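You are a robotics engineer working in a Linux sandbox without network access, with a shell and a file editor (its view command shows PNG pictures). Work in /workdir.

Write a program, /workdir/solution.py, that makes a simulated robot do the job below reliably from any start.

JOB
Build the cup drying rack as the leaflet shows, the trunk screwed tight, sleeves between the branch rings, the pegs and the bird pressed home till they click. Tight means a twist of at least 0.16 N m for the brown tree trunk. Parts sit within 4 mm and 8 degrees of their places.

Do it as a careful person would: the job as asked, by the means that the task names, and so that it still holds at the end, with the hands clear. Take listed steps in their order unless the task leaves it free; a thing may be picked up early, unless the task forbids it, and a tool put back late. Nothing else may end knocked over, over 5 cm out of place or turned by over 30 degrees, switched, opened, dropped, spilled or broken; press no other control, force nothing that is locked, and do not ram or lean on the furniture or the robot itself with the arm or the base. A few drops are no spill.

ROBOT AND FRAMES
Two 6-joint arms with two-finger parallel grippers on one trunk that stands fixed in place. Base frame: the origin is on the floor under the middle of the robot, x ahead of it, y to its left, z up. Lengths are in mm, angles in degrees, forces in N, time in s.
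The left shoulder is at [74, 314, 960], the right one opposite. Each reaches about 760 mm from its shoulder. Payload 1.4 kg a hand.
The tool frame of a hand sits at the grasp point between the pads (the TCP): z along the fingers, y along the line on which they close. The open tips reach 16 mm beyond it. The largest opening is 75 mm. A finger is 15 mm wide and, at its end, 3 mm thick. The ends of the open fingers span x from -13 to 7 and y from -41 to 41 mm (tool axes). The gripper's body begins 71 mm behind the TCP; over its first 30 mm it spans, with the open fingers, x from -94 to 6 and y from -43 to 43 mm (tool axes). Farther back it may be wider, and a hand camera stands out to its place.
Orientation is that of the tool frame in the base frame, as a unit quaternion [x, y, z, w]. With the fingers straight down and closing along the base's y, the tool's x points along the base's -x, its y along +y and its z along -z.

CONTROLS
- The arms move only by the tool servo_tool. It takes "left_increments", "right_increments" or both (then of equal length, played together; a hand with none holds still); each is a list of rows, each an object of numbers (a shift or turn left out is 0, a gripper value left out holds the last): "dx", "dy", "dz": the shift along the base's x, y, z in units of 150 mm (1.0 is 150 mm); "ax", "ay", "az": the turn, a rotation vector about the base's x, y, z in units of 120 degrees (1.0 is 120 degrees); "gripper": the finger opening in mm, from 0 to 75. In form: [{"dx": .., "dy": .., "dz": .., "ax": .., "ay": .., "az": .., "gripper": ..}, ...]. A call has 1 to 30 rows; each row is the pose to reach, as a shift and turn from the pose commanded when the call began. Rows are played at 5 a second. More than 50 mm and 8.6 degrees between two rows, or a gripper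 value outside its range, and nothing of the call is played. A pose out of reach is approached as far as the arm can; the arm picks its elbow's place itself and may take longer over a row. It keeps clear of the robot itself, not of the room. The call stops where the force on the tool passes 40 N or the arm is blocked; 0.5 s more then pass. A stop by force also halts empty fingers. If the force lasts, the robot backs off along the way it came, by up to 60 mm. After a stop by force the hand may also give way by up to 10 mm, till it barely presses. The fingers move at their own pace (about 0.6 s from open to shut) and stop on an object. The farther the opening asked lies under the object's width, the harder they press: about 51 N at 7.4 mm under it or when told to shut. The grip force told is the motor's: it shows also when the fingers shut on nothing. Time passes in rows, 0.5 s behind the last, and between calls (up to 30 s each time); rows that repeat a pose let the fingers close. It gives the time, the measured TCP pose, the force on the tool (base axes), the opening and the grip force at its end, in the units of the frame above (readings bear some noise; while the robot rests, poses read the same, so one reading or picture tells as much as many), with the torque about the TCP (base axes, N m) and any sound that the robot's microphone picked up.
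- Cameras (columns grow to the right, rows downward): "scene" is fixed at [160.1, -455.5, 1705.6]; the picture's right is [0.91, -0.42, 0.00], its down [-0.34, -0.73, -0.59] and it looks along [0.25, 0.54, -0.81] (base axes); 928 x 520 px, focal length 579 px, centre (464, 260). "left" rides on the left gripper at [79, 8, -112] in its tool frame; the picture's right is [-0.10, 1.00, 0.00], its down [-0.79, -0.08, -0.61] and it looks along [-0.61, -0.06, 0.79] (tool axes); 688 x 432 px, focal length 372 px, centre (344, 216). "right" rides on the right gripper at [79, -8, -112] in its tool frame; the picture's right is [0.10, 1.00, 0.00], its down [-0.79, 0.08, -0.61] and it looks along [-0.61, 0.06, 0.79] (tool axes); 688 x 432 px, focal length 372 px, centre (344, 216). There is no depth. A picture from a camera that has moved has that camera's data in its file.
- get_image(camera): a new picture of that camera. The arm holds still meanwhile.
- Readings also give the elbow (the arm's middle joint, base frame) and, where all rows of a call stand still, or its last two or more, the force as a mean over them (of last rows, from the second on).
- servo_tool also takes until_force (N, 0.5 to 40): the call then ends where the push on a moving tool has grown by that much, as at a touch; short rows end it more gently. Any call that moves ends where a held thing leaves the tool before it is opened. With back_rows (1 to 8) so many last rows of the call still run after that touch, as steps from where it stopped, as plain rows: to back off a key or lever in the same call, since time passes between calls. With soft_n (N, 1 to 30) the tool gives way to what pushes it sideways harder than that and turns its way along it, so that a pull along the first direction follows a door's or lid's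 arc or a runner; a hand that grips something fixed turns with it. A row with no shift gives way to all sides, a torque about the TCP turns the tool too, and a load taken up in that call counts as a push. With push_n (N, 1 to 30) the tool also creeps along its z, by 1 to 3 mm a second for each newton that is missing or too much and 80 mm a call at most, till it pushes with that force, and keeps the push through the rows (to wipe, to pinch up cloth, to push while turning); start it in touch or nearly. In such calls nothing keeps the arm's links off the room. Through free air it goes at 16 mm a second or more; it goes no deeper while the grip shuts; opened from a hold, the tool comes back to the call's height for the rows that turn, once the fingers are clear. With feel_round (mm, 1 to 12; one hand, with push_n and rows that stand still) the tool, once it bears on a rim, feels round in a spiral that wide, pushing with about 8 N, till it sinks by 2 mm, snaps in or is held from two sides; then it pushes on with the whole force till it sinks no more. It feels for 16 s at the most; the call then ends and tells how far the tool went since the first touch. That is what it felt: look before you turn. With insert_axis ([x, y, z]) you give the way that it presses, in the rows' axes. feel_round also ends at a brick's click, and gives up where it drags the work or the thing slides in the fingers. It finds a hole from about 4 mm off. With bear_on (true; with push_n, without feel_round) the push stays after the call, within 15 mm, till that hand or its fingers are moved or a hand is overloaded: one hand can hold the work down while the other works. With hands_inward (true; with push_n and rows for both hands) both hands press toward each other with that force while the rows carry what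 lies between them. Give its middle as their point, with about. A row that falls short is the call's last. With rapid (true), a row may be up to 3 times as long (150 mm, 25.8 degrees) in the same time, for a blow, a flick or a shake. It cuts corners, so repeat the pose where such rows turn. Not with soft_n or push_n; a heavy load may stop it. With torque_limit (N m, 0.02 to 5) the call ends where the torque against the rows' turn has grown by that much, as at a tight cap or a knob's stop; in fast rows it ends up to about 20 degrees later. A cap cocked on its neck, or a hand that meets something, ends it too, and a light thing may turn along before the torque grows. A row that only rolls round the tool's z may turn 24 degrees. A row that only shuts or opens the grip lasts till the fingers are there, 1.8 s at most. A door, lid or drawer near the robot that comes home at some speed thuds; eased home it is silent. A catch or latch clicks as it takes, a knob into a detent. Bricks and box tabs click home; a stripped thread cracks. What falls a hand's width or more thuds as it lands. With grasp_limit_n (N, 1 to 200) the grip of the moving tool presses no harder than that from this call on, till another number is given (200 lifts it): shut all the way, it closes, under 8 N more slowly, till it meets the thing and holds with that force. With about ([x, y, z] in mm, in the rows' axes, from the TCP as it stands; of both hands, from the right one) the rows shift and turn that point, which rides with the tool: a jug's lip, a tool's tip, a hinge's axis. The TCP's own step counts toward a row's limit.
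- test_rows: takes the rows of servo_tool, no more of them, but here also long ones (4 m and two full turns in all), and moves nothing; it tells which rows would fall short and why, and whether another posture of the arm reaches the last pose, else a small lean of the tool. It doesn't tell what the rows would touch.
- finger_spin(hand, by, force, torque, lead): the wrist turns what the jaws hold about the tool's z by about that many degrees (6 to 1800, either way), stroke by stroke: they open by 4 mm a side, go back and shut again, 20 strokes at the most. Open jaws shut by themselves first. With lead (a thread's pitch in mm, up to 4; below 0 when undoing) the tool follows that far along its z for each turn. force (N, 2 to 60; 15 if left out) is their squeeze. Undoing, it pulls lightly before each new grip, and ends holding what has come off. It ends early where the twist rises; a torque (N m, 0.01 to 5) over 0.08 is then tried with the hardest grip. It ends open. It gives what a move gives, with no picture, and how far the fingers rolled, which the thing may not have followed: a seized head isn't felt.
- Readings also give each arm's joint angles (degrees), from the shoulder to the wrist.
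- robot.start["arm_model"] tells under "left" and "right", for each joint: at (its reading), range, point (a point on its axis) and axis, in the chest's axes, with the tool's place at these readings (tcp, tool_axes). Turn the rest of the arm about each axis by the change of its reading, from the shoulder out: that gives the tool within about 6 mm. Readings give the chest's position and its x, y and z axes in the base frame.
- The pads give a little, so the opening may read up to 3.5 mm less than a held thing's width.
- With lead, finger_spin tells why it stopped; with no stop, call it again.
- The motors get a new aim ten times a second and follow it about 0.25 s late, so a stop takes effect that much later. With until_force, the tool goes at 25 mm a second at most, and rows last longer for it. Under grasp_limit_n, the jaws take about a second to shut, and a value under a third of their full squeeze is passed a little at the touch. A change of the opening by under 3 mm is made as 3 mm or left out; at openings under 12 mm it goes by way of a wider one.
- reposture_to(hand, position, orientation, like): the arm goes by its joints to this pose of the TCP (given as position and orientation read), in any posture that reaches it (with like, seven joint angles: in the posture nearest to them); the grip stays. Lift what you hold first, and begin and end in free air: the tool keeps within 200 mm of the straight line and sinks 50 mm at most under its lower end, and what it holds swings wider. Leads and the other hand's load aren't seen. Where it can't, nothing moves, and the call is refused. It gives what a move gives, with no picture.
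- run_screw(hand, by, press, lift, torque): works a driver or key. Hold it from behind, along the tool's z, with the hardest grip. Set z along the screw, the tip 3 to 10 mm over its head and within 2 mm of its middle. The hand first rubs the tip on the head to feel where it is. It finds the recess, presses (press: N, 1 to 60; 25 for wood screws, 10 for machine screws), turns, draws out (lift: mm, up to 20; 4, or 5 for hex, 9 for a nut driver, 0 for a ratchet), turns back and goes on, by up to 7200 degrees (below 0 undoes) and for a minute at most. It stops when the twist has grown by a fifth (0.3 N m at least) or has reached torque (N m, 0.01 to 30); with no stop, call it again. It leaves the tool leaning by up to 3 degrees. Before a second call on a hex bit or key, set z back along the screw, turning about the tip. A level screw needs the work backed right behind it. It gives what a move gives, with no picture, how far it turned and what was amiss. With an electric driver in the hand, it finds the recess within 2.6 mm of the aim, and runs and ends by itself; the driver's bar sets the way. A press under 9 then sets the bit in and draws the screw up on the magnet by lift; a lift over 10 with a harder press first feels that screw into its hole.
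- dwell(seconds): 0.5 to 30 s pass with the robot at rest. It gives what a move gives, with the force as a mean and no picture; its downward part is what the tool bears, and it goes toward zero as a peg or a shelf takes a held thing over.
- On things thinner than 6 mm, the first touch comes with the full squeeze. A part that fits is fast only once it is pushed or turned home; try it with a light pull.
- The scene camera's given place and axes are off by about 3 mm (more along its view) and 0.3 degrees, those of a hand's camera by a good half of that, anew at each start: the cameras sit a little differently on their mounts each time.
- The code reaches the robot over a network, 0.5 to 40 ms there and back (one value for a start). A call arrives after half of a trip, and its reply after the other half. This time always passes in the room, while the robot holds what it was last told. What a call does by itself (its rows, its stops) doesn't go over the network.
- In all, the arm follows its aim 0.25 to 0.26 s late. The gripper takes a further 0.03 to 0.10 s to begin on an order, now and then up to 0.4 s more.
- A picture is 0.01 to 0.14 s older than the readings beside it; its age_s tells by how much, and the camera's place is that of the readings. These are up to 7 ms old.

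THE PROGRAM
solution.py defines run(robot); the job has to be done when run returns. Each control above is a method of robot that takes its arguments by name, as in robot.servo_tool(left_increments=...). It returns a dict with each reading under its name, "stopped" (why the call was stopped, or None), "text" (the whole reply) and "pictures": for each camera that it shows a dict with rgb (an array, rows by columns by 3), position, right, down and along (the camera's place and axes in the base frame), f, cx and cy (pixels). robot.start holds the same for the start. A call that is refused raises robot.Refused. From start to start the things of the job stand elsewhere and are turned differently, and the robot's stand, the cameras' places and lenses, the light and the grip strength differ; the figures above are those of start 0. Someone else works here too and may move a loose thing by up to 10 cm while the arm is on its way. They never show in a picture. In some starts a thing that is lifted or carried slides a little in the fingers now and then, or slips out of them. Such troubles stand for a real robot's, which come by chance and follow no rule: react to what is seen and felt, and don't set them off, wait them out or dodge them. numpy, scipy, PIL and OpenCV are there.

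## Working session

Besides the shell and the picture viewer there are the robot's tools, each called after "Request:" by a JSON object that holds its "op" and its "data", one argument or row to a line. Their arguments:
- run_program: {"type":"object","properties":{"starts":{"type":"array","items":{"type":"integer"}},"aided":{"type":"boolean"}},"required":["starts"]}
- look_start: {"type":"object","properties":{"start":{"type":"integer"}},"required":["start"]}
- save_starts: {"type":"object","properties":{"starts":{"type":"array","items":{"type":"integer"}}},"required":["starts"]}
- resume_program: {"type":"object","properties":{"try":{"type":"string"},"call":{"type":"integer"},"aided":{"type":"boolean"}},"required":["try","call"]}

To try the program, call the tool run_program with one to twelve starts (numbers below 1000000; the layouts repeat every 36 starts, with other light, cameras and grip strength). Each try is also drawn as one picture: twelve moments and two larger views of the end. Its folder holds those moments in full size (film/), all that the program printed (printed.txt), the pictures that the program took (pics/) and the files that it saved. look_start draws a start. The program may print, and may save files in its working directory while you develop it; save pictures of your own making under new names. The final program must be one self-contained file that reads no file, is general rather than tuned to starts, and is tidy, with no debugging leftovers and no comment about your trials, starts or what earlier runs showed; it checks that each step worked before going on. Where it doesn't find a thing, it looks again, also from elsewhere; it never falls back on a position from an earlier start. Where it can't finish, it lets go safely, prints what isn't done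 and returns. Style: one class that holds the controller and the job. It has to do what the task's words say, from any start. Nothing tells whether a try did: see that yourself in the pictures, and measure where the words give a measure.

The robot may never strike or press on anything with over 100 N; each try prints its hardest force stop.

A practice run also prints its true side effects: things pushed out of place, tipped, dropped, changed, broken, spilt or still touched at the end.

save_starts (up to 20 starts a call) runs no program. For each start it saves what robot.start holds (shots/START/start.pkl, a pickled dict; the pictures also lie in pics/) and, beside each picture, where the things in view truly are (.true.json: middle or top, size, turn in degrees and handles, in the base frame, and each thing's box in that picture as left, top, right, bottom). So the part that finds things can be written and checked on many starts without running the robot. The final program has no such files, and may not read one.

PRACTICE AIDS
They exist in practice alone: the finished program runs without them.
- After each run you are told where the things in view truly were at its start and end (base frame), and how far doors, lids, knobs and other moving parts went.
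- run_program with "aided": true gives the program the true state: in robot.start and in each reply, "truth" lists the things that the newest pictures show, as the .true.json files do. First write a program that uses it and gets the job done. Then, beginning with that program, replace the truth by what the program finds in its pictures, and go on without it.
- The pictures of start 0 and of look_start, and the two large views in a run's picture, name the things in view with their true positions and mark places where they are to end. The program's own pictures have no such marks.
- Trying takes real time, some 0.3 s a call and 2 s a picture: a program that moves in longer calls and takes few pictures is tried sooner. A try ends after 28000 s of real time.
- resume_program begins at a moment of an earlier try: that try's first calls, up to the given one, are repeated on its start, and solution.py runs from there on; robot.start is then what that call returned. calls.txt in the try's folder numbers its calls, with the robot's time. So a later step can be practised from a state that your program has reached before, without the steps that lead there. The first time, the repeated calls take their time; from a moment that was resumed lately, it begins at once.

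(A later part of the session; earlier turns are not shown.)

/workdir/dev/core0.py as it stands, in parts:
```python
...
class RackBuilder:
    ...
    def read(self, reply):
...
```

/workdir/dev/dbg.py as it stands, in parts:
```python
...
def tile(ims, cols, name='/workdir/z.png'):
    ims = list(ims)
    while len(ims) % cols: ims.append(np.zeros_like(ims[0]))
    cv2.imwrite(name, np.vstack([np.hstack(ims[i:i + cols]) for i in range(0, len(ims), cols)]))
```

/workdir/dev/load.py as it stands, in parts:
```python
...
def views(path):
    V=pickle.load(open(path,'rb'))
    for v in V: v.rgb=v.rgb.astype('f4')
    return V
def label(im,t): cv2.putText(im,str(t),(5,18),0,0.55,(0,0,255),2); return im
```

```bash
cd /workdir; cat dev/shapes.py dev/vis.py
```

```text
# ---------------------------------------------------------------- shapes, as unions of convex solids

def circle(radius, z=0.0, x=0.0, y=0.0, count=36):
    angle = np.arange(count) * 2 * np.pi / count
    return np.column_stack([x + radius * np.cos(angle), y + radius * np.sin(angle), np.full(count, float(z))])


def lathe(*profile):
    """Convex solid of revolution from (height, radius) pairs."""
    return np.vstack([circle(radius, z) for z, radius in profile])


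def ball(centre, radius, count=140):
    k = np.arange(count) + 0.5
    z = 1 - 2 * k / count
    ring = np.sqrt(1 - z * z)
    return np.asarray(centre) + 1.012 * np.asarray(radius) * np.column_stack(
        [ring * np.cos(2.39996 * k), ring * np.sin(2.39996 * k), z])


def wire(points, radius):
    return [np.vstack([ball(a, radius, 90), ball(b, radius, 90)]) for a, b in zip(points, points[1:])]


def box(xs, ys, zs):
    return np.array([(x, y, z) for x in xs for y in ys for z in zs], float)


def rim(radius, z=0.0, x=0.0, y=0.0, count=20):
    """Edge of a hole: points, and directions that lead from the material into the hole."""
    return np.hstack([circle(radius, z, x, y, count), -circle(1.0, count=count)])


def ledge(first, last, outward, count):
    return np.hstack([np.linspace(first, last, count), np.tile(outward, (count, 1))])


def model(colour, solids=(), marks=()):
    return SimpleNamespace(colour=colour, solids=list(solids), marks=np.vstack([np.empty((0, 6)), *marks]))


def peg_model(colour, length, pin=11.0, pin_r=4.0, collar_r=7.5, collar=2.0, r=6.0):
    return model(colour, [lathe((0, pin_r - 0.8), (1.2, pin_r), (pin, pin_r)),
                          lathe((pin, collar_r), (pin + collar, collar_r), (pin + collar + 1.5, r)),
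                          np.vstack([circle(r, pin), ball((0, 0, length - r), r)])])


def trunk_model(foot_r=14.0, grip=12.0, cone_r=11.0, shoulder=75.0, r=6.0, top=155.0):
    return model("brown", [lathe((0, foot_r), (grip, foot_r), (shoulder, cone_r)),
                           lathe((shoulder, r), (top - 1.5, r), (top, r - 1.5))])


def ring_model(colour, reach, elbow=0.7, hub_r=12.0, hub=10.0, root_z=5.0, elbow_z=9.0, tip_z=22.0, r=3.0, tip_r=4.0, hole=6.5):
    solids = [lathe((0, hub_r), (hub, hub_r))]
    for angle in (45, 135, 225, 315):
        path = apply(turn(2, angle), [(hub_r - 1, 0, root_z), (elbow * reach, 0, elbow_z), (reach, 0, tip_z)])
        solids += wire(path, r) + [ball(path[-1], tip_r)]
    return model(colour, solids, [rim(hole, hub)])


def tube_model(colour, r, height, hole):
    return model(colour, [lathe((0, r), (height, r))], [rim(hole, height, count=30)])


def hoop_model(r=3.2, bend=20.0, top=65.0, half=6.0, length=10.0, low=58.0, high=71.0):
    angle = np.radians(np.arange(0, 91, 22.5))
    side = [(0, 35, r)] + [(0, 35 - bend + bend * np.cos(a), top - bend + bend * np.sin(a)) for a in angle]
    path = np.array(side + [(0, -y, z) for _, y, z in side[::-1]])
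    return model("white", wire(path, r) + [box((-half, half), (-length, length), (low, high))])


def bird_model(r=11.0, skirt=14.0, body_z=18.0, body_x=11.0, body_h=10.0, head_x=-3.0, head_z=32.0, head_r=7.0,
               tail_x=19.0, tail_z=26.0, tail_w=3.0):
    return model("red", [np.vstack([lathe((0, r), (skirt, r)), ball((0, 0, body_z), (body_x, r, body_h))]),
                         ball((head_x, 0, head_z), head_r),
                         np.vstack([box((8,), (-tail_w, tail_w), (body_z - 2, body_z + 4)),
                                    box((tail_x,), (-tail_w, tail_w), (tail_z - 2, tail_z + 1))])])


# The base: origin in the middle of its top, x towards the pegs.
BASE_HALF = np.array([133.0, 88.0])
BASE_THICK = 20.0
STUD = np.array([14.0, 36.0, 0.0])
WELL = np.array([14.0, -48.0, 0.0])
PEG_HOLES = {kind: [np.array([x, y, 0.0]) for y in (60.0, 20.0, -20.0, -60.0)]
             for kind, x in (("yellow", 70.0), ("teal", 112.0))}
HOOP_PLACES = [np.array([x, 0.0, 0.0]) for x in (-31.0, -58.0, -85.0, -112.0)]
BASE = model("lawn", marks=(
    [rim(9.8, 0, x, y) for holes in PEG_HOLES.values() for x, y, _ in holes]
    + [rim(3.1, 0, x, y, 12) for x, _, _ in HOOP_PLACES for y in (-35, 35)]
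    + [rim(20.5, 0, WELL[0], WELL[1], 40)]
    + [ledge((-124, 85 * s, 0), (124, 85 * s, 0), (0, s, 0), 50) for s in (-1, 1)]
    + [ledge((130 * s, -79, 0), (130 * s, 79, 0), (s, 0, 0), 34) for s in (-1, 1)]))

# A finger's cross sections: z, x from, x to, inner and outer y beyond half the opening.
FINGER = np.array([(16, -6, 6, 0, 3), (0, -17, 7, 0, 6), (-30, -45, 7.5, 1, 14), (-55, -92, 8, 2, 27),
                   (-68, -94, 8, 2, 27)], float)


def hand_solids(width):
    """Fingers and gripper body in the tool frame."""
    solids = [box((-94, 9), (-45, 45), (-95, -62))]
    for side in (-1, 1):
        cuts = [box(xs, side * (width / 2 + ys), (z,)) for z, xs, ys in zip(FINGER[:, 0], FINGER[:, 1:3], FINGER[:, 3:])]
        solids += [np.vstack(pair) for pair in zip(cuts, cuts[1:])]
    return solids


# ---------------------------------------------------------------- pictures

# hue, half width of the hue band (degrees), least saturation
COLOURS = {"lawn": (90, 22, 0.22), "yellow": (48, 11, 0.50), "teal": (178, 24, 0.40), "green": (118, 20, 0.40),
           "orange": (29, 13, 0.55), "brown": (32, 14, 0.52), "pink": (338, 20, 0.22), "red": (2, 14, 0.55),
           "blue": (211, 16, 0.45), "purple": (274, 24, 0.25)}


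def ramp(value, low, high):
    return np.clip((value - low) / (high - low), 0, 1)


def likeness(rgb, colour):
    """How much each pixel of a float picture looks like a named colour, from 0 to 1."""
    hue, saturation, value = np.moveaxis(cv2.cvtColor(rgb, cv2.COLOR_RGB2HSV), -1, 0)
    if colour == "white":
        return ramp(saturation, 0.40, 0.25) * ramp(value, 50, 80)
    if colour == "black":
        return ramp(value, 120, 80)
    middle, width, least = COLOURS[colour]
    return (ramp(np.abs(wrap(hue - middle)), width + 4, width - 4)
            * ramp(saturation, least - 0.08, least + 0.08) * ramp(value, 22, 42))


def make_view(picture, pose):
    rgb = cv2.GaussianBlur(np.asarray(picture["rgb"], np.float32), (0, 0), 0.7)
    return SimpleNamespace(rgb=rgb, pose=pose, f=picture["f"], centre=np.array([picture["cx"], picture["cy"]]) - 0.5,
                           hidden=np.zeros(rgb.shape[:2], np.uint8))


def pixels(view, seen):
    """Pixels of points that are given in the camera's frame."""
    return view.centre + view.f * seen[..., :2] / np.maximum(seen[..., 2:], 5.0)


def project(view, points):
    return pixels(view, apply(inv(view.pose), points))


def on_level(view, pixel, z):
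    """Where the rays through pixels meet the level at height z."""
    pixel = np.asarray(pixel, float)
    ray = np.concatenate([(pixel - view.centre) / view.f, np.ones(pixel.shape[:-1] + (1,))], -1) @ view.pose[:3, :3].T
    return view.pose[:3, 3] + ray * (z - view.pose[2, 3]) / np.minimum(ray[..., 2:], -1e-3)


def paint(view, solids, pose, grow=0):
    """Mask of the pixels that solids cover."""
    mask = np.zeros(view.rgb.shape[:2], np.uint8)
    to_camera = inv(view.pose) @ pose
    for solid in solids:
        seen = apply(to_camera, solid)
        if seen[:, 2].max() > 10:
            cv2.fillConvexPoly(mask, cv2.convexHull(np.round(8 * pixels(view, seen)).astype(np.int32)), 1, shift=3)
    return cv2.dilate(mask, np.ones((2 * grow + 1, 2 * grow + 1), np.uint8)) if grow else mask


def pick_out(mask, pixel, outside):
    col, row = np.round(pixel).astype(int).T
    inside = (col >= 2) & (row >= 2) & (col < mask.shape[1] - 2) & (row < mask.shape[0] - 2)
    return np.where(inside, mask[np.where(inside, row, 0), np.where(inside, col, 0)], outside)


def outline(view, shape, pose, hidden):
    """The visible edges of a shape: points in its own frame, and their outward directions in the picture."""
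    to_camera = inv(view.pose) @ pose
    points, normals = [np.empty((0, 3))], [np.empty((0, 2))]
    for solid in shape.solids:
        seen = apply(to_camera, solid)
        if seen[:, 2].min() < 15:
            continue
        flat = pixels(view, seen)
        hull = cv2.convexHull(flat.astype(np.float32), returnPoints=False).ravel()
        following = np.roll(hull, -1)
        side = flat[following] - flat[hull]
        length = norm(side, axis=1) + 1e-9
        ends = np.cumsum(length)
        along = np.arange(1.0, ends[-1], max(2.5, ends[-1] / 200))
        k = np.searchsorted(ends, along)
        part = (1 - (ends[k] - along) / length[k])[:, None]
        points.append(solid[hull[k]] * (1 - part) + solid[following[k]] * part)
        normals.append(np.column_stack([side[k, 1], -side[k, 0]]) / length[k, None])
    points, normals = np.vstack(points), np.vstack(normals)
    if shape.solids:
        free = pick_out(paint(view, shape.solids, pose), pixels(view, apply(to_camera, points)) + 2.2 * normals, 1) == 0
        points, normals = points[free], normals[free]
    if len(shape.marks):
        spots, ways = shape.marks[:, :3], shape.marks[:, 3:]
        flat = pixels(view, apply(to_camera, spots))
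        side = pixels(view, apply(to_camera, spots + 0.1 * np.cross(Z, ways))) - flat
        across = np.column_stack([side[:, 1], -side[:, 0]]) / (norm(side, axis=1, keepdims=True) + 1e-9)
        across *= np.sign(((pixels(view, apply(to_camera, spots + 0.1 * ways)) - flat) * across).sum(1))[:, None]
        points, normals = np.vstack([points, spots]), np.vstack([normals, across])
    seen = apply(to_camera, points)
    free = (pick_out(hidden, pixels(view, seen), 1) == 0) & (seen[:, 2] > 15)
    return points[free], normals[free]


def find_edges(view, flat, normals, reach, colour, keep=4):
    """The likeliest edges of a colour along each normal: their offsets in pixels and their weights."""
    steps = np.arange(-reach - 3, reach + 3.01, 0.5)
    grid = (flat[:, None] + steps[None, :, None] * normals[:, None]).astype(np.float32)
    side = np.column_stack([normals[:, 1], -normals[:, 0]]).astype(np.float32)[:, None]
    rgb = sum(cv2.remap(view.rgb, grid + k * side, None, cv2.INTER_LINEAR, borderMode=cv2.BORDER_REPLICATE)
              for k in (-1, 0, 1)) / 3
    like = likeness(rgb, colour)
    change = norm(rgb[:, 4:] - rgb[:, :-4], axis=-1)
    before, here, after = change[:, 3:-5], change[:, 4:-4], change[:, 5:-3]
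    contrast = here / (rgb[:, 6:-6].mean(-1) + 25)
    inner, outer = np.maximum(like[:, 1:-11], like[:, 3:-9]), like[:, 11:-1]
    weight = ((here >= before) & (here > after)) * contrast ** 2 / (contrast ** 2 + 0.09 ** 2) * inner
    weight *= 1 - (0.0 if colour == "white" else 0.5) * outer
    offset = steps[6:-6] + 0.25 * (before - after) / np.minimum(before - 2 * here + after, -1e-6)
    best = np.argsort(-weight, axis=1)[:, :keep]
    return np.take_along_axis(offset, best, 1), np.take_along_axis(weight, best, 1)


def spread(shifts, turns, about=(0.0, 0.0, 0.0)):
    """Factor of the covariance of a pose: standard shifts, and standard turns about a point."""
    factor = np.diag(np.concatenate([np.broadcast_to(shifts, 3), np.broadcast_to(turns, 3)]).astype(float))
    factor[:3, 3:] = np.cross(about, np.radians(factor[3:, 3:]).T).T
    return factor


def fit(view, shape, pose, doubt, hidden=None, draws=1500):
    """Moves a shape, within the doubt about its pose, till its outline lies on the picture's edges.

    Gives the pose, the share of the outline that found an edge, the number of such points and the doubt left.
    """
    hidden = view.hidden if hidden is None else hidden
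    state, size = np.zeros(doubt.shape[1]), doubt.shape[1]
    result = SimpleNamespace(pose=pose, share=0.0, count=0, doubt=doubt)
    for stage, widths in enumerate(((2.0, 1.5), (1.5, 1.0, 0.8), (0.8, 0.6, 0.6))):
        now = pose @ to_pose(doubt @ state)
        points, normals = outline(view, shape, now, hidden)
        if len(points) < 12:
            return result
        nearby = inv(view.pose) @ pose @ to_pose((state + 0.01 * np.vstack([np.zeros(size), np.eye(size)])) @ doubt.T)
        flats = pixels(view, apply(nearby, points))
        slope = ((flats[1:] - flats[0]) * normals).sum(-1).T / 0.01
        range_px = np.median(norm(slope, axis=1))
        reach = int(np.clip(3 * range_px, 4, 30)) if stage == 0 else 4
        offset, weight = find_edges(view, flats[0], normals, reach, shape.colour, 6 if stage == 0 else 3)
        step = np.zeros(size)
        if stage == 0 and range_px > 0.7:
            some = slice(None, None, 1 + len(points) // 160)
            scale, dice = 1.2, np.random.default_rng(0)
            for width in (max(1.5, range_px / 3), max(1.2, range_px / 7)):
                trials = step + scale * dice.standard_normal((draws, size))
                trials[0] = step
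                miss = (trials @ slope[some].T)[..., None] - offset[some]
                score = (weight[some] * np.exp(-0.5 * (miss / width) ** 2)).max(-1).mean(-1)
                step, scale = trials[np.argmax(score - 0.004 * (trials ** 2).sum(1))], 0.35
        for width in widths:
            miss = offset - (slope @ step)[:, None]
            trust = weight * np.exp(-0.25 * (miss / width) ** 2)
            best = np.arange(len(miss)), trust.argmax(1)
            weights = trust[best] * min(1.0, 150 / len(points))
            normal = slope.T @ (slope * weights[:, None]) + np.eye(size)
            step = np.linalg.solve(normal, slope.T @ (weights * offset[best]) - state)
        state = state + step
    found = (weight * (np.abs(offset - (slope @ step)[:, None]) < 1.2)).max(1) > 0.3
    return SimpleNamespace(pose=pose @ to_pose(doubt @ state), share=found.mean(), count=int(found.sum()),
                           doubt=doubt @ np.linalg.cholesky(inv(normal)))


def blobs(view, colour, least=12):
    """Masks and centres of the patches of a colour, the largest first."""
    mask = ((likeness(view.rgb, colour) > 0.5) & (view.hidden == 0)).astype(np.uint8)
    count, labels, stats, centres = cv2.connectedComponentsWithStats(mask)
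    order = [k for k in np.argsort(-stats[:, cv2.CC_STAT_AREA]) if k and stats[k, cv2.CC_STAT_AREA] >= least]
    return [SimpleNamespace(mask=labels == k, centre=centres[k], area=stats[k, cv2.CC_STAT_AREA]) for k in order[:30]]
```

```bash
cd /workdir; cat dev/core0.py dev/dbg.py dev/e4.py dev/load.py dev/shapefit.py dev/t2.py dev/t1.py
```

```text
def top_down(view, values, z, xs, ys):
    """A map of picture values on the level z; 0 where that is hidden or out of view."""
    grid = np.stack([*np.meshgrid(xs, ys), np.full((len(ys), len(xs)), z)], -1)
    flat = project(view, grid).astype(np.float32)
    return cv2.remap(np.where(view.hidden, 0, values).astype(np.float32), flat, None, cv2.INTER_LINEAR)


def best_rectangle(chart, xs, ys, half, yaws):
    """The place and yaw at which a rectangle covers the largest sum of a map."""
    cell, best = xs[1] - xs[0], (-np.inf, None)
    span = np.arange(-int(norm(half) / cell) - 1, int(norm(half) / cell) + 2) * cell
    grid = np.stack([*np.meshgrid(span, span), np.zeros((len(span),) * 2)], -1)
    for yaw in yaws:
        inside = ramp(half - np.abs(apply(turn(2, -yaw), grid)[..., :2]), -cell / 2, cell / 2).prod(-1)
        _, score, _, (col, row) = cv2.minMaxLoc(cv2.filter2D(chart, -1, inside, borderType=cv2.BORDER_CONSTANT))
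        if score > best[0]:
            best = score, shift(xs[col], ys[row]) @ turn(2, yaw)
    return best[0] * cell ** 2 / (4 * half.prod()), best[1]


TABLE = 745.0
FRICTION_LAG = np.array([0.35, 1.45, 0.7, 1.25, 1.1, 0.7])


class RackBuilder:
    def __init__(self, robot):
        self.robot = robot
        self.arms = {hand: SimpleNamespace(offset=np.zeros(6), lag=FRICTION_LAG.copy(), grip=75.0, synced=np.ones(6, bool)) for hand in HANDS}
        self.reply = robot.start
        self.read(robot.start)
        for hand, arm in self.arms.items():
            picture = robot.start["pictures"][hand]
            camera = shift(*picture["position"])
            camera[:3, :3] = Rotation.from_matrix(np.column_stack([picture[k] for k in ("right", "down", "along")])).as_matrix()
            arm.mount = inv(forward(hand, arm.read)) @ camera
            arm.aim = arm.read.copy()
        self.base = None

    def read(self, reply):
        self.reply = reply
        for hand, arm in self.arms.items():
            pose = shift(*reply[hand + "_position"])
            pose[:3, :3] = Rotation.from_quat(reply[hand + "_orientation"]).as_matrix()
            arm.read = inverse(hand, pose)
            arm.width = reply[hand + "_width"]
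        self.news = " ".join([line for line in reply["text"].split("\n") if not line.startswith(("clock", "left_", "right_", "chest", "left joints", "right joints"))])
        if self.news and reply is not self.robot.start: print("      NEWS", self.news)

    def joints(self, hand):
        return self.arms[hand].read + self.arms[hand].offset

    def tool(self, hand):
        return forward(hand, self.joints(hand))

    def send(self, hand, aims, grip=None, **options):
        arm = self.arms[hand]
        arm.grip = arm.grip if grip is None else grip
        start, poses = forward(hand, arm.aim), forward(hand, aims)
        shifts = (poses[:, :3, 3] - start[:3, 3]) / 150
        turns = to_vector(poses @ inv(start))[:, 3:] / 120
        rows = [dict(zip(("dx", "dy", "dz", "ax", "ay", "az", "gripper"), map(float, (*a, *b, arm.grip)))) for a, b in zip(shifts, turns)]
        if grip is None:
            for row in rows: del row["gripper"]
        self.read(self.robot.servo_tool(**{hand + "_increments": rows}, **options))
        arm.aim = np.array(aims[-1])
        whole = not self.reply["stopped"] and "out of reach" not in self.news
        if not whole or options.keys() - {"grasp_limit_n"}:
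            arm.aim = arm.read + np.clip(arm.aim - arm.read, -arm.lag, arm.lag)
            arm.synced[:] = False
        return whole

    def follow(self, hand, path, pace=25.0, grip=None, hold=1, free=True, **options):
        """Leads the joints along a path; each aim runs ahead of its joint by the lag that friction causes."""
        arm = self.arms[hand]
        path = np.vstack([arm.read, np.atleast_2d(path) - arm.offset])
        aims, way, anchor = [arm.aim], np.zeros(6), arm.read
        slack = np.clip(arm.aim - arm.read, -arm.lag, arm.lag) * 0.6
        for first, last in zip(path, path[1:]):
            moving = np.abs(last - anchor) > 0.06
            way = np.where(moving, np.sign(last - anchor), way)
            anchor = np.where(moving, last, anchor)
            slack = np.where(way != 0, way * arm.lag, slack)
            step = to_vector(inv(forward(hand, first)) @ forward(hand, last))
            count = int(np.ceil(max(norm(step[:3]) / pace, norm(step[3:]) / min(6.5, pace / 3), 1e-6)))
            for k in range(1, count + 1):
                aim = first + (last - first) * k / count + slack
                jump = to_vector(inv(forward(hand, aims[-1])) @ forward(hand, aim))
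                parts = int(np.ceil(max(norm(jump[:3]) / 45, norm(jump[3:]) / 8, 1e-6)))
                aims += list(np.linspace(aims[-1], aim, parts + 1)[1:])
        aims = np.clip(aims[1:] + aims[-1:] * hold, JOINT_LOW + 0.3, JOINT_HIGH - 0.3)
        before = arm.read
        for k in range(0, len(aims), 30):
            if not self.send(hand, aims[k:k + 30], grip, **options):
                return False
        if free:
            moved = (np.abs(arm.read - before) > 0.4) & (way != 0)
            error = arm.read + way * arm.lag - arm.aim
            self.lastinfo = (way * moved, arm.aim - arm.read)
            arm.lag -= 0.12 * np.clip(error * way, -1, 1) * (moved & arm.synced)
            arm.aim = arm.aim + error * moved * np.where(arm.synced, 0.25, 1.0)
            arm.synced |= moved
        return True

    def glide(self, hand, pose, pace=12.0, **options):
        now = self.tool(hand)
        count = 1 + int(norm(pose[:3, 3] - now[:3, 3]) / 25)
        return self.follow(hand, inverse(hand, between(now, pose, np.arange(1, count + 1) / count)), pace, **options)

    def swing(self, hand, pose, **options):
        q = inverse(hand, pose)
        if joint_room(q) < 1: print("UNREACHABLE", q)
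        return self.follow(hand, q, 30.0, **options)

    def look(self, hand):
        arm = self.arms[hand]
        tool = self.tool(hand)
        view = make_view(self.robot.get_image(camera=hand)["pictures"][hand], tool @ arm.mount)
        view.hand, view.read, view.tool, view.width = hand, arm.read, tool, arm.width
        view.hidden = paint(view, hand_solids(arm.width), tool, 5)
        return view

    def search_base(self, view, wobble=(0.0,)):
        xs, ys = np.arange(120, 760, 6.0), np.arange(-330, 380, 6.0)
        lawn = likeness(view.rgb, "lawn")
        trials = []
        for pitch in wobble:
            for roll in wobble:
                guess = SimpleNamespace(**{**vars(view), "pose": view.pose @ turn(0, pitch) @ turn(1, roll)})
                chart = top_down(guess, 1.5 * lawn - 0.5, TABLE + BASE_THICK, xs, ys)
                cover, pose = best_rectangle(chart, xs, ys, BASE_HALF - 3, np.arange(0, 180, 6))
                outside = np.maximum(chart, 0).sum() * 36 / (4 * (BASE_HALF - 3).prod()) - cover
                trials.append((cover - outside, view.pose @ inv(guess.pose) @ shift(z=TABLE + BASE_THICK) @ pose))
        trials.sort(key=lambda trial: -trial[0])
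        fits = [fit(view, BASE, pose @ turn(2, flip), spread(5, (1.5, 1.5, 2.5)), draws=3000) for _, pose in trials[:3] for flip in (0, 180)]
        best = max(fits, key=lambda found: found.share)
        best = fit(view, BASE, best.pose, spread(2, 1))
        print("   search base", [round(f.share, 2) for f in fits], best.share, best.count, to_vector(best.pose))
        return best if best.share > 0.8 and best.count > 120 else None

    def solve_offsets(self, sights):
        def misfit(values):
            base = shift(*values[:3]) @ turn(2, values[3])
            errors = [values[4:].reshape(2, 9) / [0.7, 0.8, 1.0, 2.0, 1.5, 2.0, 1.2, 1.2, 1.2], [(values[2] - TABLE - BASE_THICK) / 1.0]]
            for hand, joints, seen in sights:
                own = values[4:].reshape(2, 9)[HANDS.index(hand)]
                camera = forward(hand, joints + own[:6]) @ shift(*own[6:]) @ mounts[hand]
                errors.append(to_vector(inv(base @ inv(seen)) @ camera) / [1, 1, 1, 0.2, 0.2, 0.2])
            return np.concatenate([np.ravel(e) for e in errors])
        mounts = {hand: arm.mount for hand, arm in self.arms.items()}
        start = np.concatenate([self.base[:3, 3], [yaw_of(self.base)], np.zeros(18)])
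        result = least_squares(misfit, start, loss="soft_l1", f_scale=1.5)
        values = result.x
        self.base = shift(*values[:3]) @ turn(2, values[3])
        for hand, own in zip(HANDS, values[4:].reshape(2, 9)):
            self.arms[hand].offset = own[:6]
        print("   calib", values[:4], values[4:13], values[13:], "rms", result.fun[19:].reshape(-1, 6).std(0))
        return values[4:].reshape(2, 9)[:, 6:]

    def see_base(self, view, scale=1.0):
        found = fit(view, BASE, self.base, spread(3 * scale, 0.8 * scale, apply(inv(self.base), view.pose[:3, 3])))
        return found if found.share > 0.7 and found.count > 60 else None

    def park(self, hand):
        side = 1 if hand == "left" else -1
        self.swing(hand, shift(300, side * 450, 1000) @ hand_down(side * 30, 5))

    def calibrate(self):
        sights = []
        for hand in ("right", "left"):
            side = 1 if hand == "left" else -1
            self.park(HANDS[1 - HANDS.index(hand)])
            self.swing(hand, shift(310, side * 20 + 20, 990) @ hand_down(-side * 10, 0), grip=75)
            view = self.look(hand)
            found = self.search_base(view, (-4, -2, 0, 2, 4))
            if self.base is None: self.base = upright(found.pose)
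            sights.append((hand, view.read, inv(view.pose) @ found.pose)); self.solve_offsets(sights)
            for yaw, tilt, back, height in ((50, 0, 70, 150), (-40, 0, 90, 130), (0, 20, 60, 160), (0, -10, 60, 100)):
                place = self.base[:3, 3]
                out = place[:2] - ARM_FOOT[hand][:2]
                yaw += np.degrees(np.arctan2(out[1], out[0]))
                pose = shift(*place) @ turn(2, yaw) @ shift(-back, 0, height) @ hand_down(0, tilt)
                while joint_room(inverse(hand, pose)) < 4:
                    pose = shift(*(-10 * out / norm(out)), -2) @ pose
                self.swing(hand, pose)
                print("   err", to_vector(inv(pose) @ self.tool(hand)), self.arms[hand].lag)
                view = self.look(hand)
                found = self.see_base(view, 2)
                if found:
                    sights.append((hand, view.read, inv(view.pose) @ found.pose)); shifts = self.solve_offsets(sights)
            self.swing(hand, shift(320, side * 150, 980) @ hand_down(-side * 10, 0))
        for hand, own in zip(HANDS, shifts):
            self.arms[hand].mount = shift(*own) @ self.arms[hand].mount


np.set_printoptions(precision=2, suppress=True, linewidth=200)
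def overlay(view, items, scale=2, crop=None, hidden=None):
    im = cv2.resize(np.clip(view.rgb, 0, 255).astype('u1')[:, :, ::-1], None, fx=scale, fy=scale, interpolation=cv2.INTER_CUBIC).copy()
    allp = []
    for shape, pose in items:
        P, N = outline(view, shape, pose, view.hidden if hidden is None else hidden)
        if not len(P): continue
        f = project(view, apply(pose, P)); allp.append(f)
        o, w = find_edges(view, f, N, 3, shape.colour, 3)
        ok = (w * (abs(o) < 1.2)).max(1) > .3
        for u, k in zip((f + .5) * scale, ok):
            cv2.circle(im, (int(u[0]), int(u[1])), 1 if scale > 2 else 0, (255, 0, 255) if k else (0, 0, 255), -1)
    if crop and allp:
        c = (np.vstack(allp).min(0) + np.vstack(allp).max(0)) / 2 * scale
        im = cv2.getRectSubPix(im, crop, (float(int(c[0])), float(int(c[1]))))
    return im
def tile(ims, cols, name='/workdir/z.png'):
    ims = list(ims)
    while len(ims) % cols: ims.append(np.zeros_like(ims[0]))
    cv2.imwrite(name, np.vstack([np.hstack(ims[i:i + cols]) for i in range(0, len(ims), cols)]))
import pickle
LOG=[]
def snap(B,h,tag):
    v=B.look(h); v.tag=tag; v.base=B.base; v.truth=B.reply.get('truth')
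    w=SimpleNamespace(**vars(v)); w.rgb=w.rgb.astype('f2'); LOG.append(w); pickle.dump(LOG,open('views.pkl','wb')); return v
def run(robot):
    B=RackBuilder(robot); B.calibrate(); B.park('left')
    def side(h,p,yaw,tilt,back,dz,tag):
        T=shift(*p)@turn(2,yaw)@shift(-back,0,dz)@hand_down(0,tilt)
        B.swing(h,shift(z=50)@T); B.glide(h,T,hold=2); print(tag,to_vector(inv(T)@B.tool(h))); snap(B,h,tag); B.glide(h,shift(z=50)@T)
    h='right'
    side(h,(278,-214,749),30,0,0,85,'holder')
    side(h,(368,-241,749),-10,0,0,40,'orange')
    side(h,(368,-241,749),80,25,0,45,'orange')
    side(h,(469,-283,749),-2,0,-10,45,'green')
    side(h,(469,-283,749),-30,35,20,50,'green')
    side(h,(370,-363,749),-10,0,0,40,'pink')
    side(h,(370,-363,749),-100,30,0,45,'pink')
    side(h,(306,-326,749),-90,25,0,55,'sleeve')
    side(h,(250,-325,749),-90,35,10,60,'bird')
    side(h,(250,-325,749),0,0,0,60,'bird')
    side(h,(250,-325,749),80,35,10,60,'bird')
    side(h,(470,-420,749),-30,35,70,80,'trunk')
    side(h,(470,-420,749),-10,20,70,130,'trunk')
    B.park('right'); h='left'
    side(h,(408,185,749),0,20,20,90,'pegs')
    side(h,(408,185,749),45,35,50,50,'pegs')
    side(h,(300,270,749),-8,0,0,100,'hoops')
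    side(h,(292,217,749),70,35,40,60,'hoops')
    side(h,(309,336,749),-98,35,40,60,'hoops')
    side(h,(370,260,749),-8,-10,60,220,'tray')
    side(h,(374,38,765),-40,35,20,25,'stud')
    side(h,(374,-46,765),-40,10,0,35,'well')
    side(h,(430,60,765),-40,0,0,25,'holes')
import pickle,time,sys
for f in ('geo','shapes','vis','dbg'): exec(open(f'/workdir/dev/{f}.py').read())
def views(path):
    V=pickle.load(open(path,'rb'))
    for v in V: v.rgb=v.rgb.astype('f4')
    return V
def label(im,t): cv2.putText(im,str(t),(5,18),0,0.55,(0,0,255),2); return im
exec(open('/workdir/dev/load.py').read())
def tagged(view,shape,pose,hidden):
    # outline with vertex indices and weights
    allv=np.vstack(shape.solids); out=[]
    P,N=outline(view,shape,pose,hidden)
    to=inv(view.pose)@pose; rows=[]; base=0; pts=[]
    for solid in shape.solids:
        flat=pixels(view,apply(to,solid)); hull=cv2.convexHull(flat.astype('f4'),returnPoints=False).ravel(); fo=np.roll(hull,-1)
        side=flat[fo]-flat[hull]; length=norm(side,axis=1)+1e-9; ends=np.cumsum(length); along=np.arange(1.,ends[-1],max(2.5,ends[-1]/200)); k=np.searchsorted(ends,along)
        part=1-(ends[k]-along)/length[k]; rows.append(np.c_[hull[k]+base,fo[k]+base,part]); base+=len(solid)
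    m=len(shape.marks); rows.append(np.c_[base+np.arange(m),base+np.arange(m),np.zeros(m)]); rows=np.vstack(rows)
    Q=pts_of(shape,rows); idx=np.array([np.argmin(norm(Q-p,axis=1)) for p in P],int)
    return rows[idx],N
def pts_of(shape,rows):
    A=np.vstack(shape.solids+[shape.marks[:,:3]]); return A[rows[:,0].astype(int)]*(1-rows[:,2:])+A[rows[:,1].astype(int)]*rows[:,2:]
def shapefit(maker,params,obs,sig=(3,3,1.2,.3,.3,10),its=(10,6,4,3,2,2),fixed={},psig=3.):
    names=list(params); x=np.array([params[n] for n in names],float); x0=x.copy(); n=len(x); S=np.array(sig,float)
    mk=lambda x:maker(**dict(zip(names,x)),**fixed)
    st=[]
    for o in obs:
        v,T=o[:2]; hid=o[2] if len(o)>2 else v.hidden
        r=fit(v,mk(x),T,spread(np.array(S[:3])*[1.5,1.5,1],S[3:]),hid,draws=4000); st.append(to_vector(inv(T)@r.pose)/S)
    z=np.r_[x,np.ravel(st)]
    for reach in its:
        data=[]
        for j,o in enumerate(obs):
            v,T=o[:2]; hid=o[2] if len(o)>2 else v.hidden
            pose=T@to_pose(z[n+6*j:n+6*j+6]*S); sh=mk(z[:n]); rows,N=tagged(v,sh,pose,hid); f=project(v,apply(pose,pts_of(sh,rows)))
            of,w=find_edges(v,f,N,reach,sh.colour,3); k=(w*np.exp(-.5*(of/reach*1.3)**2)).argmax(1); i=np.arange(len(k)); data.append((rows,N,f+N*of[i,k][:,None],np.sqrt(w[i,k])))
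        def fun(z):
            sh=mk(z[:n]); o=[(z[:n]-x0)/psig*.3,z[n:]*.7]
            for j,(rows,N,e,w) in enumerate(data):
                v,T=obs[j][:2]; o.append(w*((project(v,apply(T@to_pose(z[n+6*j:n+6*j+6]*S),pts_of(sh,rows)))-e)*N).sum(1))
            return np.concatenate(o)
        r=least_squares(fun,z,loss='cauchy',f_scale=reach/3.5,max_nfev=12); z=r.x
    print({k:round(float(v),2) for k,v in zip(names,z)},'med',np.median(abs(r.fun)).round(2))
    poses=[obs[j][1]@to_pose(z[n+6*j:n+6*j+6]*S) for j in range(len(obs))]
    print('    ',[np.round(to_vector(p)[[0,1,2]],1).tolist()+[round(float(yaw_of(p)))] for p in poses])
    return [overlay(o[0],[(mk(z[:n]),p)],2,(460,400),o[2] if len(o)>2 else None) for o,p in zip(obs,poses)]
def seed(v,px,z,yaw=0,z0=749):
    p=on_level(v,px,z0+z); return shift(p[0],p[1],z0)@turn(2,yaw)
exec(open('/workdir/dev/shapefit.py').read())
V=views('runs/007_start4/views.pkl')
def px(i,x,y): return (x-(i%4)*469+110,y-(i//4)*329.3)
ims=[]
R=dict(elbow=.7,hub_r=12,hub=10,root_z=5,elbow_z=9,tip_z=22,r=3,tip_r=4,hole=6.5)
ims+=shapefit(ring_model,dict(reach=47,**R),[(V[3],seed(V[3],px(3,1635,138),10,-2)),(V[4],seed(V[4],px(4,246,467),10,-2))],fixed=dict(colour='green'))
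ims+=shapefit(ring_model,dict(reach=39,**R),[(V[1],seed(V[1],px(1,702,170),10,80)),(V[2],seed(V[2],px(2,1151,124),10,80))],fixed=dict(colour='orange'))
ims+=shapefit(ring_model,dict(reach=31,**R),[(V[5],seed(V[5],px(5,700,500),10,80)),(V[6],seed(V[6],px(6,1198,446),10,80))],fixed=dict(colour='pink'))
ims+=shapefit(tube_model,dict(r=11,height=20,hole=6.5),[(V[7],seed(V[7],px(7,1667,447),20)),(V[8],seed(V[8],px(8,382,785),20))],fixed=dict(colour='brown'))
ims+=shapefit(tube_model,dict(r=20,height=52,hole=17),[(V[0],seed(V[0],px(0,220,166),52)),(V[10],seed(V[10],px(10,1135,893),52))],fixed=dict(colour='blue'))
ims+=shapefit(trunk_model,dict(foot_r=14,grip=12,cone_r=11,shoulder=75,r=6,top=155),[(V[11],seed(V[11],px(11,1658,760),0)),(V[12],seed(V[12],px(12,250,1085),0))])
tile(ims,4)
import pickle,time
for f in ('geo','shapes','vis','dbg'): exec(open(f'/workdir/dev/{f}.py').read())
L=pickle.load(open('runs/005_start0/log.pkl','rb'))
OFF={'left':np.array([-.54,-.38,.61,-1.4,-.32,2.41]),'right':np.array([1.19,-1.43,2.07,-3.95,.7,-1.01])}
MO={'left':[-.57,.45,-.31],'right':[2.97,0,1.29]}
def view_of(l):
    h=l['cam']; r=l['read']; p=l['pic']
    T=np.eye(4); T[:3,3]=r[h+'_position']; T[:3,:3]=Rotation.from_quat(r[h+'_orientation']).as_matrix()
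    C=np.eye(4); C[:3,3]=p['position']; C[:3,:3]=Rotation.from_matrix(np.array([p['right'],p['down'],p['along']]).T).as_matrix()
    Tt=forward(h,inverse(h,T)+OFF[h]); v=make_view(p,Tt@shift(*MO[h])@inv(T)@C); v.tool=Tt
    v.hidden=paint(v,hand_solids(r[h+'_width']),Tt,3); return v
if __name__=='__main__':
  B=shift(470,69,765)@turn(2,145); ims=[]
  for i in (0,2,6,33,47,49):
    v=view_of(L[i]); t=time.time(); r=fit(v,BASE,B,spread(3,1.,apply(inv(B),v.pose[:3,3]))); print(i,to_vector(inv(B)@r.pose),r.share,r.count,norm(r.doubt,axis=1),time.time()-t)
    v.rgb[cv2.morphologyEx(v.hidden,cv2.MORPH_GRADIENT,np.ones((2,2)))>0]=255
    ims.append(overlay(v,[(BASE,r.pose)],1))
  tile(ims,3)
```

View /workdir/start0/pics/000_scene.png

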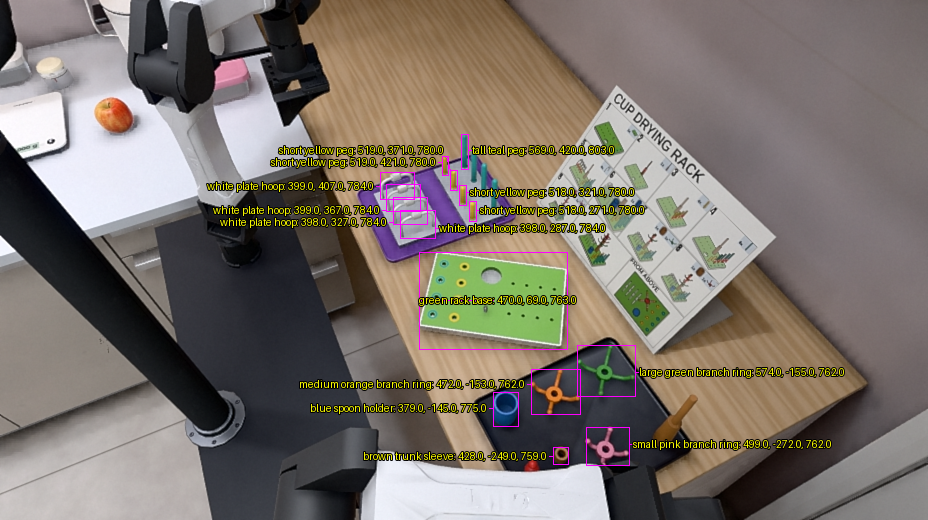

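```bash
cd /workdir; cat > dev/t3.py <<'E'
exec(open('/workdir/dev/load.py').read())
V=views('runs/007_start4/views.pkl')
ims=[label(np.clip(V[i].rgb,0,255).astype('u1')[:,:,::-1].copy(),i) for i in (8,9,10,11,12,13,14,15,16,17,19,21)]
tile(ims,3)
E
python3 dev/t3.py; python3 - <<'E'
import json
t=json.load(open('/workdir/shots/0/pics/000_scene.true.json')) if __import__('os').path.exists('/workdir/shots/0/pics/000_scene.true.json') else None
print(t if t is None else json.dumps(t)[:3000])
E
ls shots/0 shots/0/pics
```

```text
{"time_s": 0.0, "things": [{"name": "green rack base", "centre": [470.0, 69.0, 763.0], "size": [266.0, 176.0, 36.0], "yaw": 145.0, "tilt": 0, "foot_top_z": [745.0, 781.0], "box": [419, 252, 567, 349]}, {"name": "white plate hoop", "centre": [399.0, 407.0, 784.0], "size": [12.0, 77.0, 71.0], "yaw": -91.0, "tilt": 0, "foot_top_z": [749.0, 820.0], "box": [380, 172, 414, 199]}, {"name": "white plate hoop", "centre": [399.0, 367.0, 784.0], "size": [12.0, 77.0, 71.0], "yaw": -91.0, "tilt": 0, "foot_top_z": [749.0, 820.0], "box": [386, 184, 420, 211]}, {"name": "white plate hoop", "centre": [398.0, 327.0, 784.0], "size": [12.0, 77.0, 71.0], "yaw": -91.0, "tilt": 0, "foot_top_z": [749.0, 820.0], "box": [393, 197, 427, 224]}, {"name": "white plate hoop", "centre": [398.0, 287.0, 784.0], "size": [12.0, 77.0, 71.0], "yaw": -91.0, "tilt": 0, "foot_top_z": [749.0, 820.0], "box": [400, 210, 435, 238]}, {"name": "blue spoon holder", "centre": [379.0, -145.0, 775.0], "size": [40.0, 40.0, 52.0], "yaw": 91.0, "tilt": 0, "foot_top_z": [749.0, 801.0], "box": [493, 392, 518, 426]}, {"name": "large green branch ring", "centre": [574.0, -155.0, 762.0], "size": [74.0, 74.0, 26.0], "yaw": 91.0, "tilt": 0, "foot_top_z": [749.0, 775.0], "box": [577, 345, 635, 396]}, {"name":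 "brown trunk sleeve", "centre": [428.0, -249.0, 759.0], "size": [22.0, 22.0, 20.0], "yaw": 91.0, "tilt": 0, "foot_top_z": [749.0, 769.0], "box": [553, 447, 568, 464]}, {"name": "medium orange branch ring", "centre": [472.0, -153.0, 762.0], "size": [63.0, 63.0, 26.0], "yaw": 91.0, "tilt": 0, "foot_top_z": [749.0, 775.0], "box": [531, 369, 580, 414]}, {"name": "brown trunk sleeve", "centre": [429.0, -304.0, 759.0], "size": [22.0, 22.0, 20.0], "yaw": 91.0, "tilt": 0, "foot_top_z": [749.0, 769.0]}, {"name": "small pink branch ring", "centre": [499.0, -272.0, 762.0], "size": [52.0, 52.0, 25.0], "yaw": 91.0, "tilt": 0, "foot_top_z": [749.0, 774.0], "box": [586, 427, 629, 465]}, {"name": "short yellow peg", "centre": [519.0, 421.0, 780.0], "size": [15.0, 15.0, 61.0], "yaw": 89.0, "tilt": 0, "foot_top_z": [750.0, 811.0], "box": [442, 156, 448, 175]}, {"name": "short yellow peg", "centre": [519.0, 371.0, 780.0], "size": [15.0, 15.0, 61.0], "yaw": 89.0, "tilt": 0, "foot_top_z": [750.0, 811.0], "box": [450, 170, 457, 190]}, {"name": "short yellow peg", "centre": [518.0, 321.0, 780.0], "size": [15.0, 15.0, 61.0], "yaw": 89.0, "tilt": 0, "foot_top_z": [750.0, 811.0], "box": [459, 185, 466, 205]}, {"name": "short yellow peg", "centre": [518.0, 271.0, 780.0], "size": [15.0, 15.0, 61.0], "yaw": 89.0, "tilt": 0, "foot_top_z": [750.0, 811.0], "box": [469, 201, 476, 221]}, {"name": "tall teal peg", "centre": [569.0, 420.0, 803.0], "size": [15.0, 15.0, 106.0], "yaw": 89.0, "tilt": 0, "foot_top_z": [750.0, 856.0], "box": [461, 134, 468, 169]}]}
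shots/0:
pics
start.pkl

shots/0/pics:
000_left.json
000_left.png
000_left.true.json
000_right.json
000_right.png
000_right.true.json
000_scene.json
000_scene.png
000_scene.true.json
```

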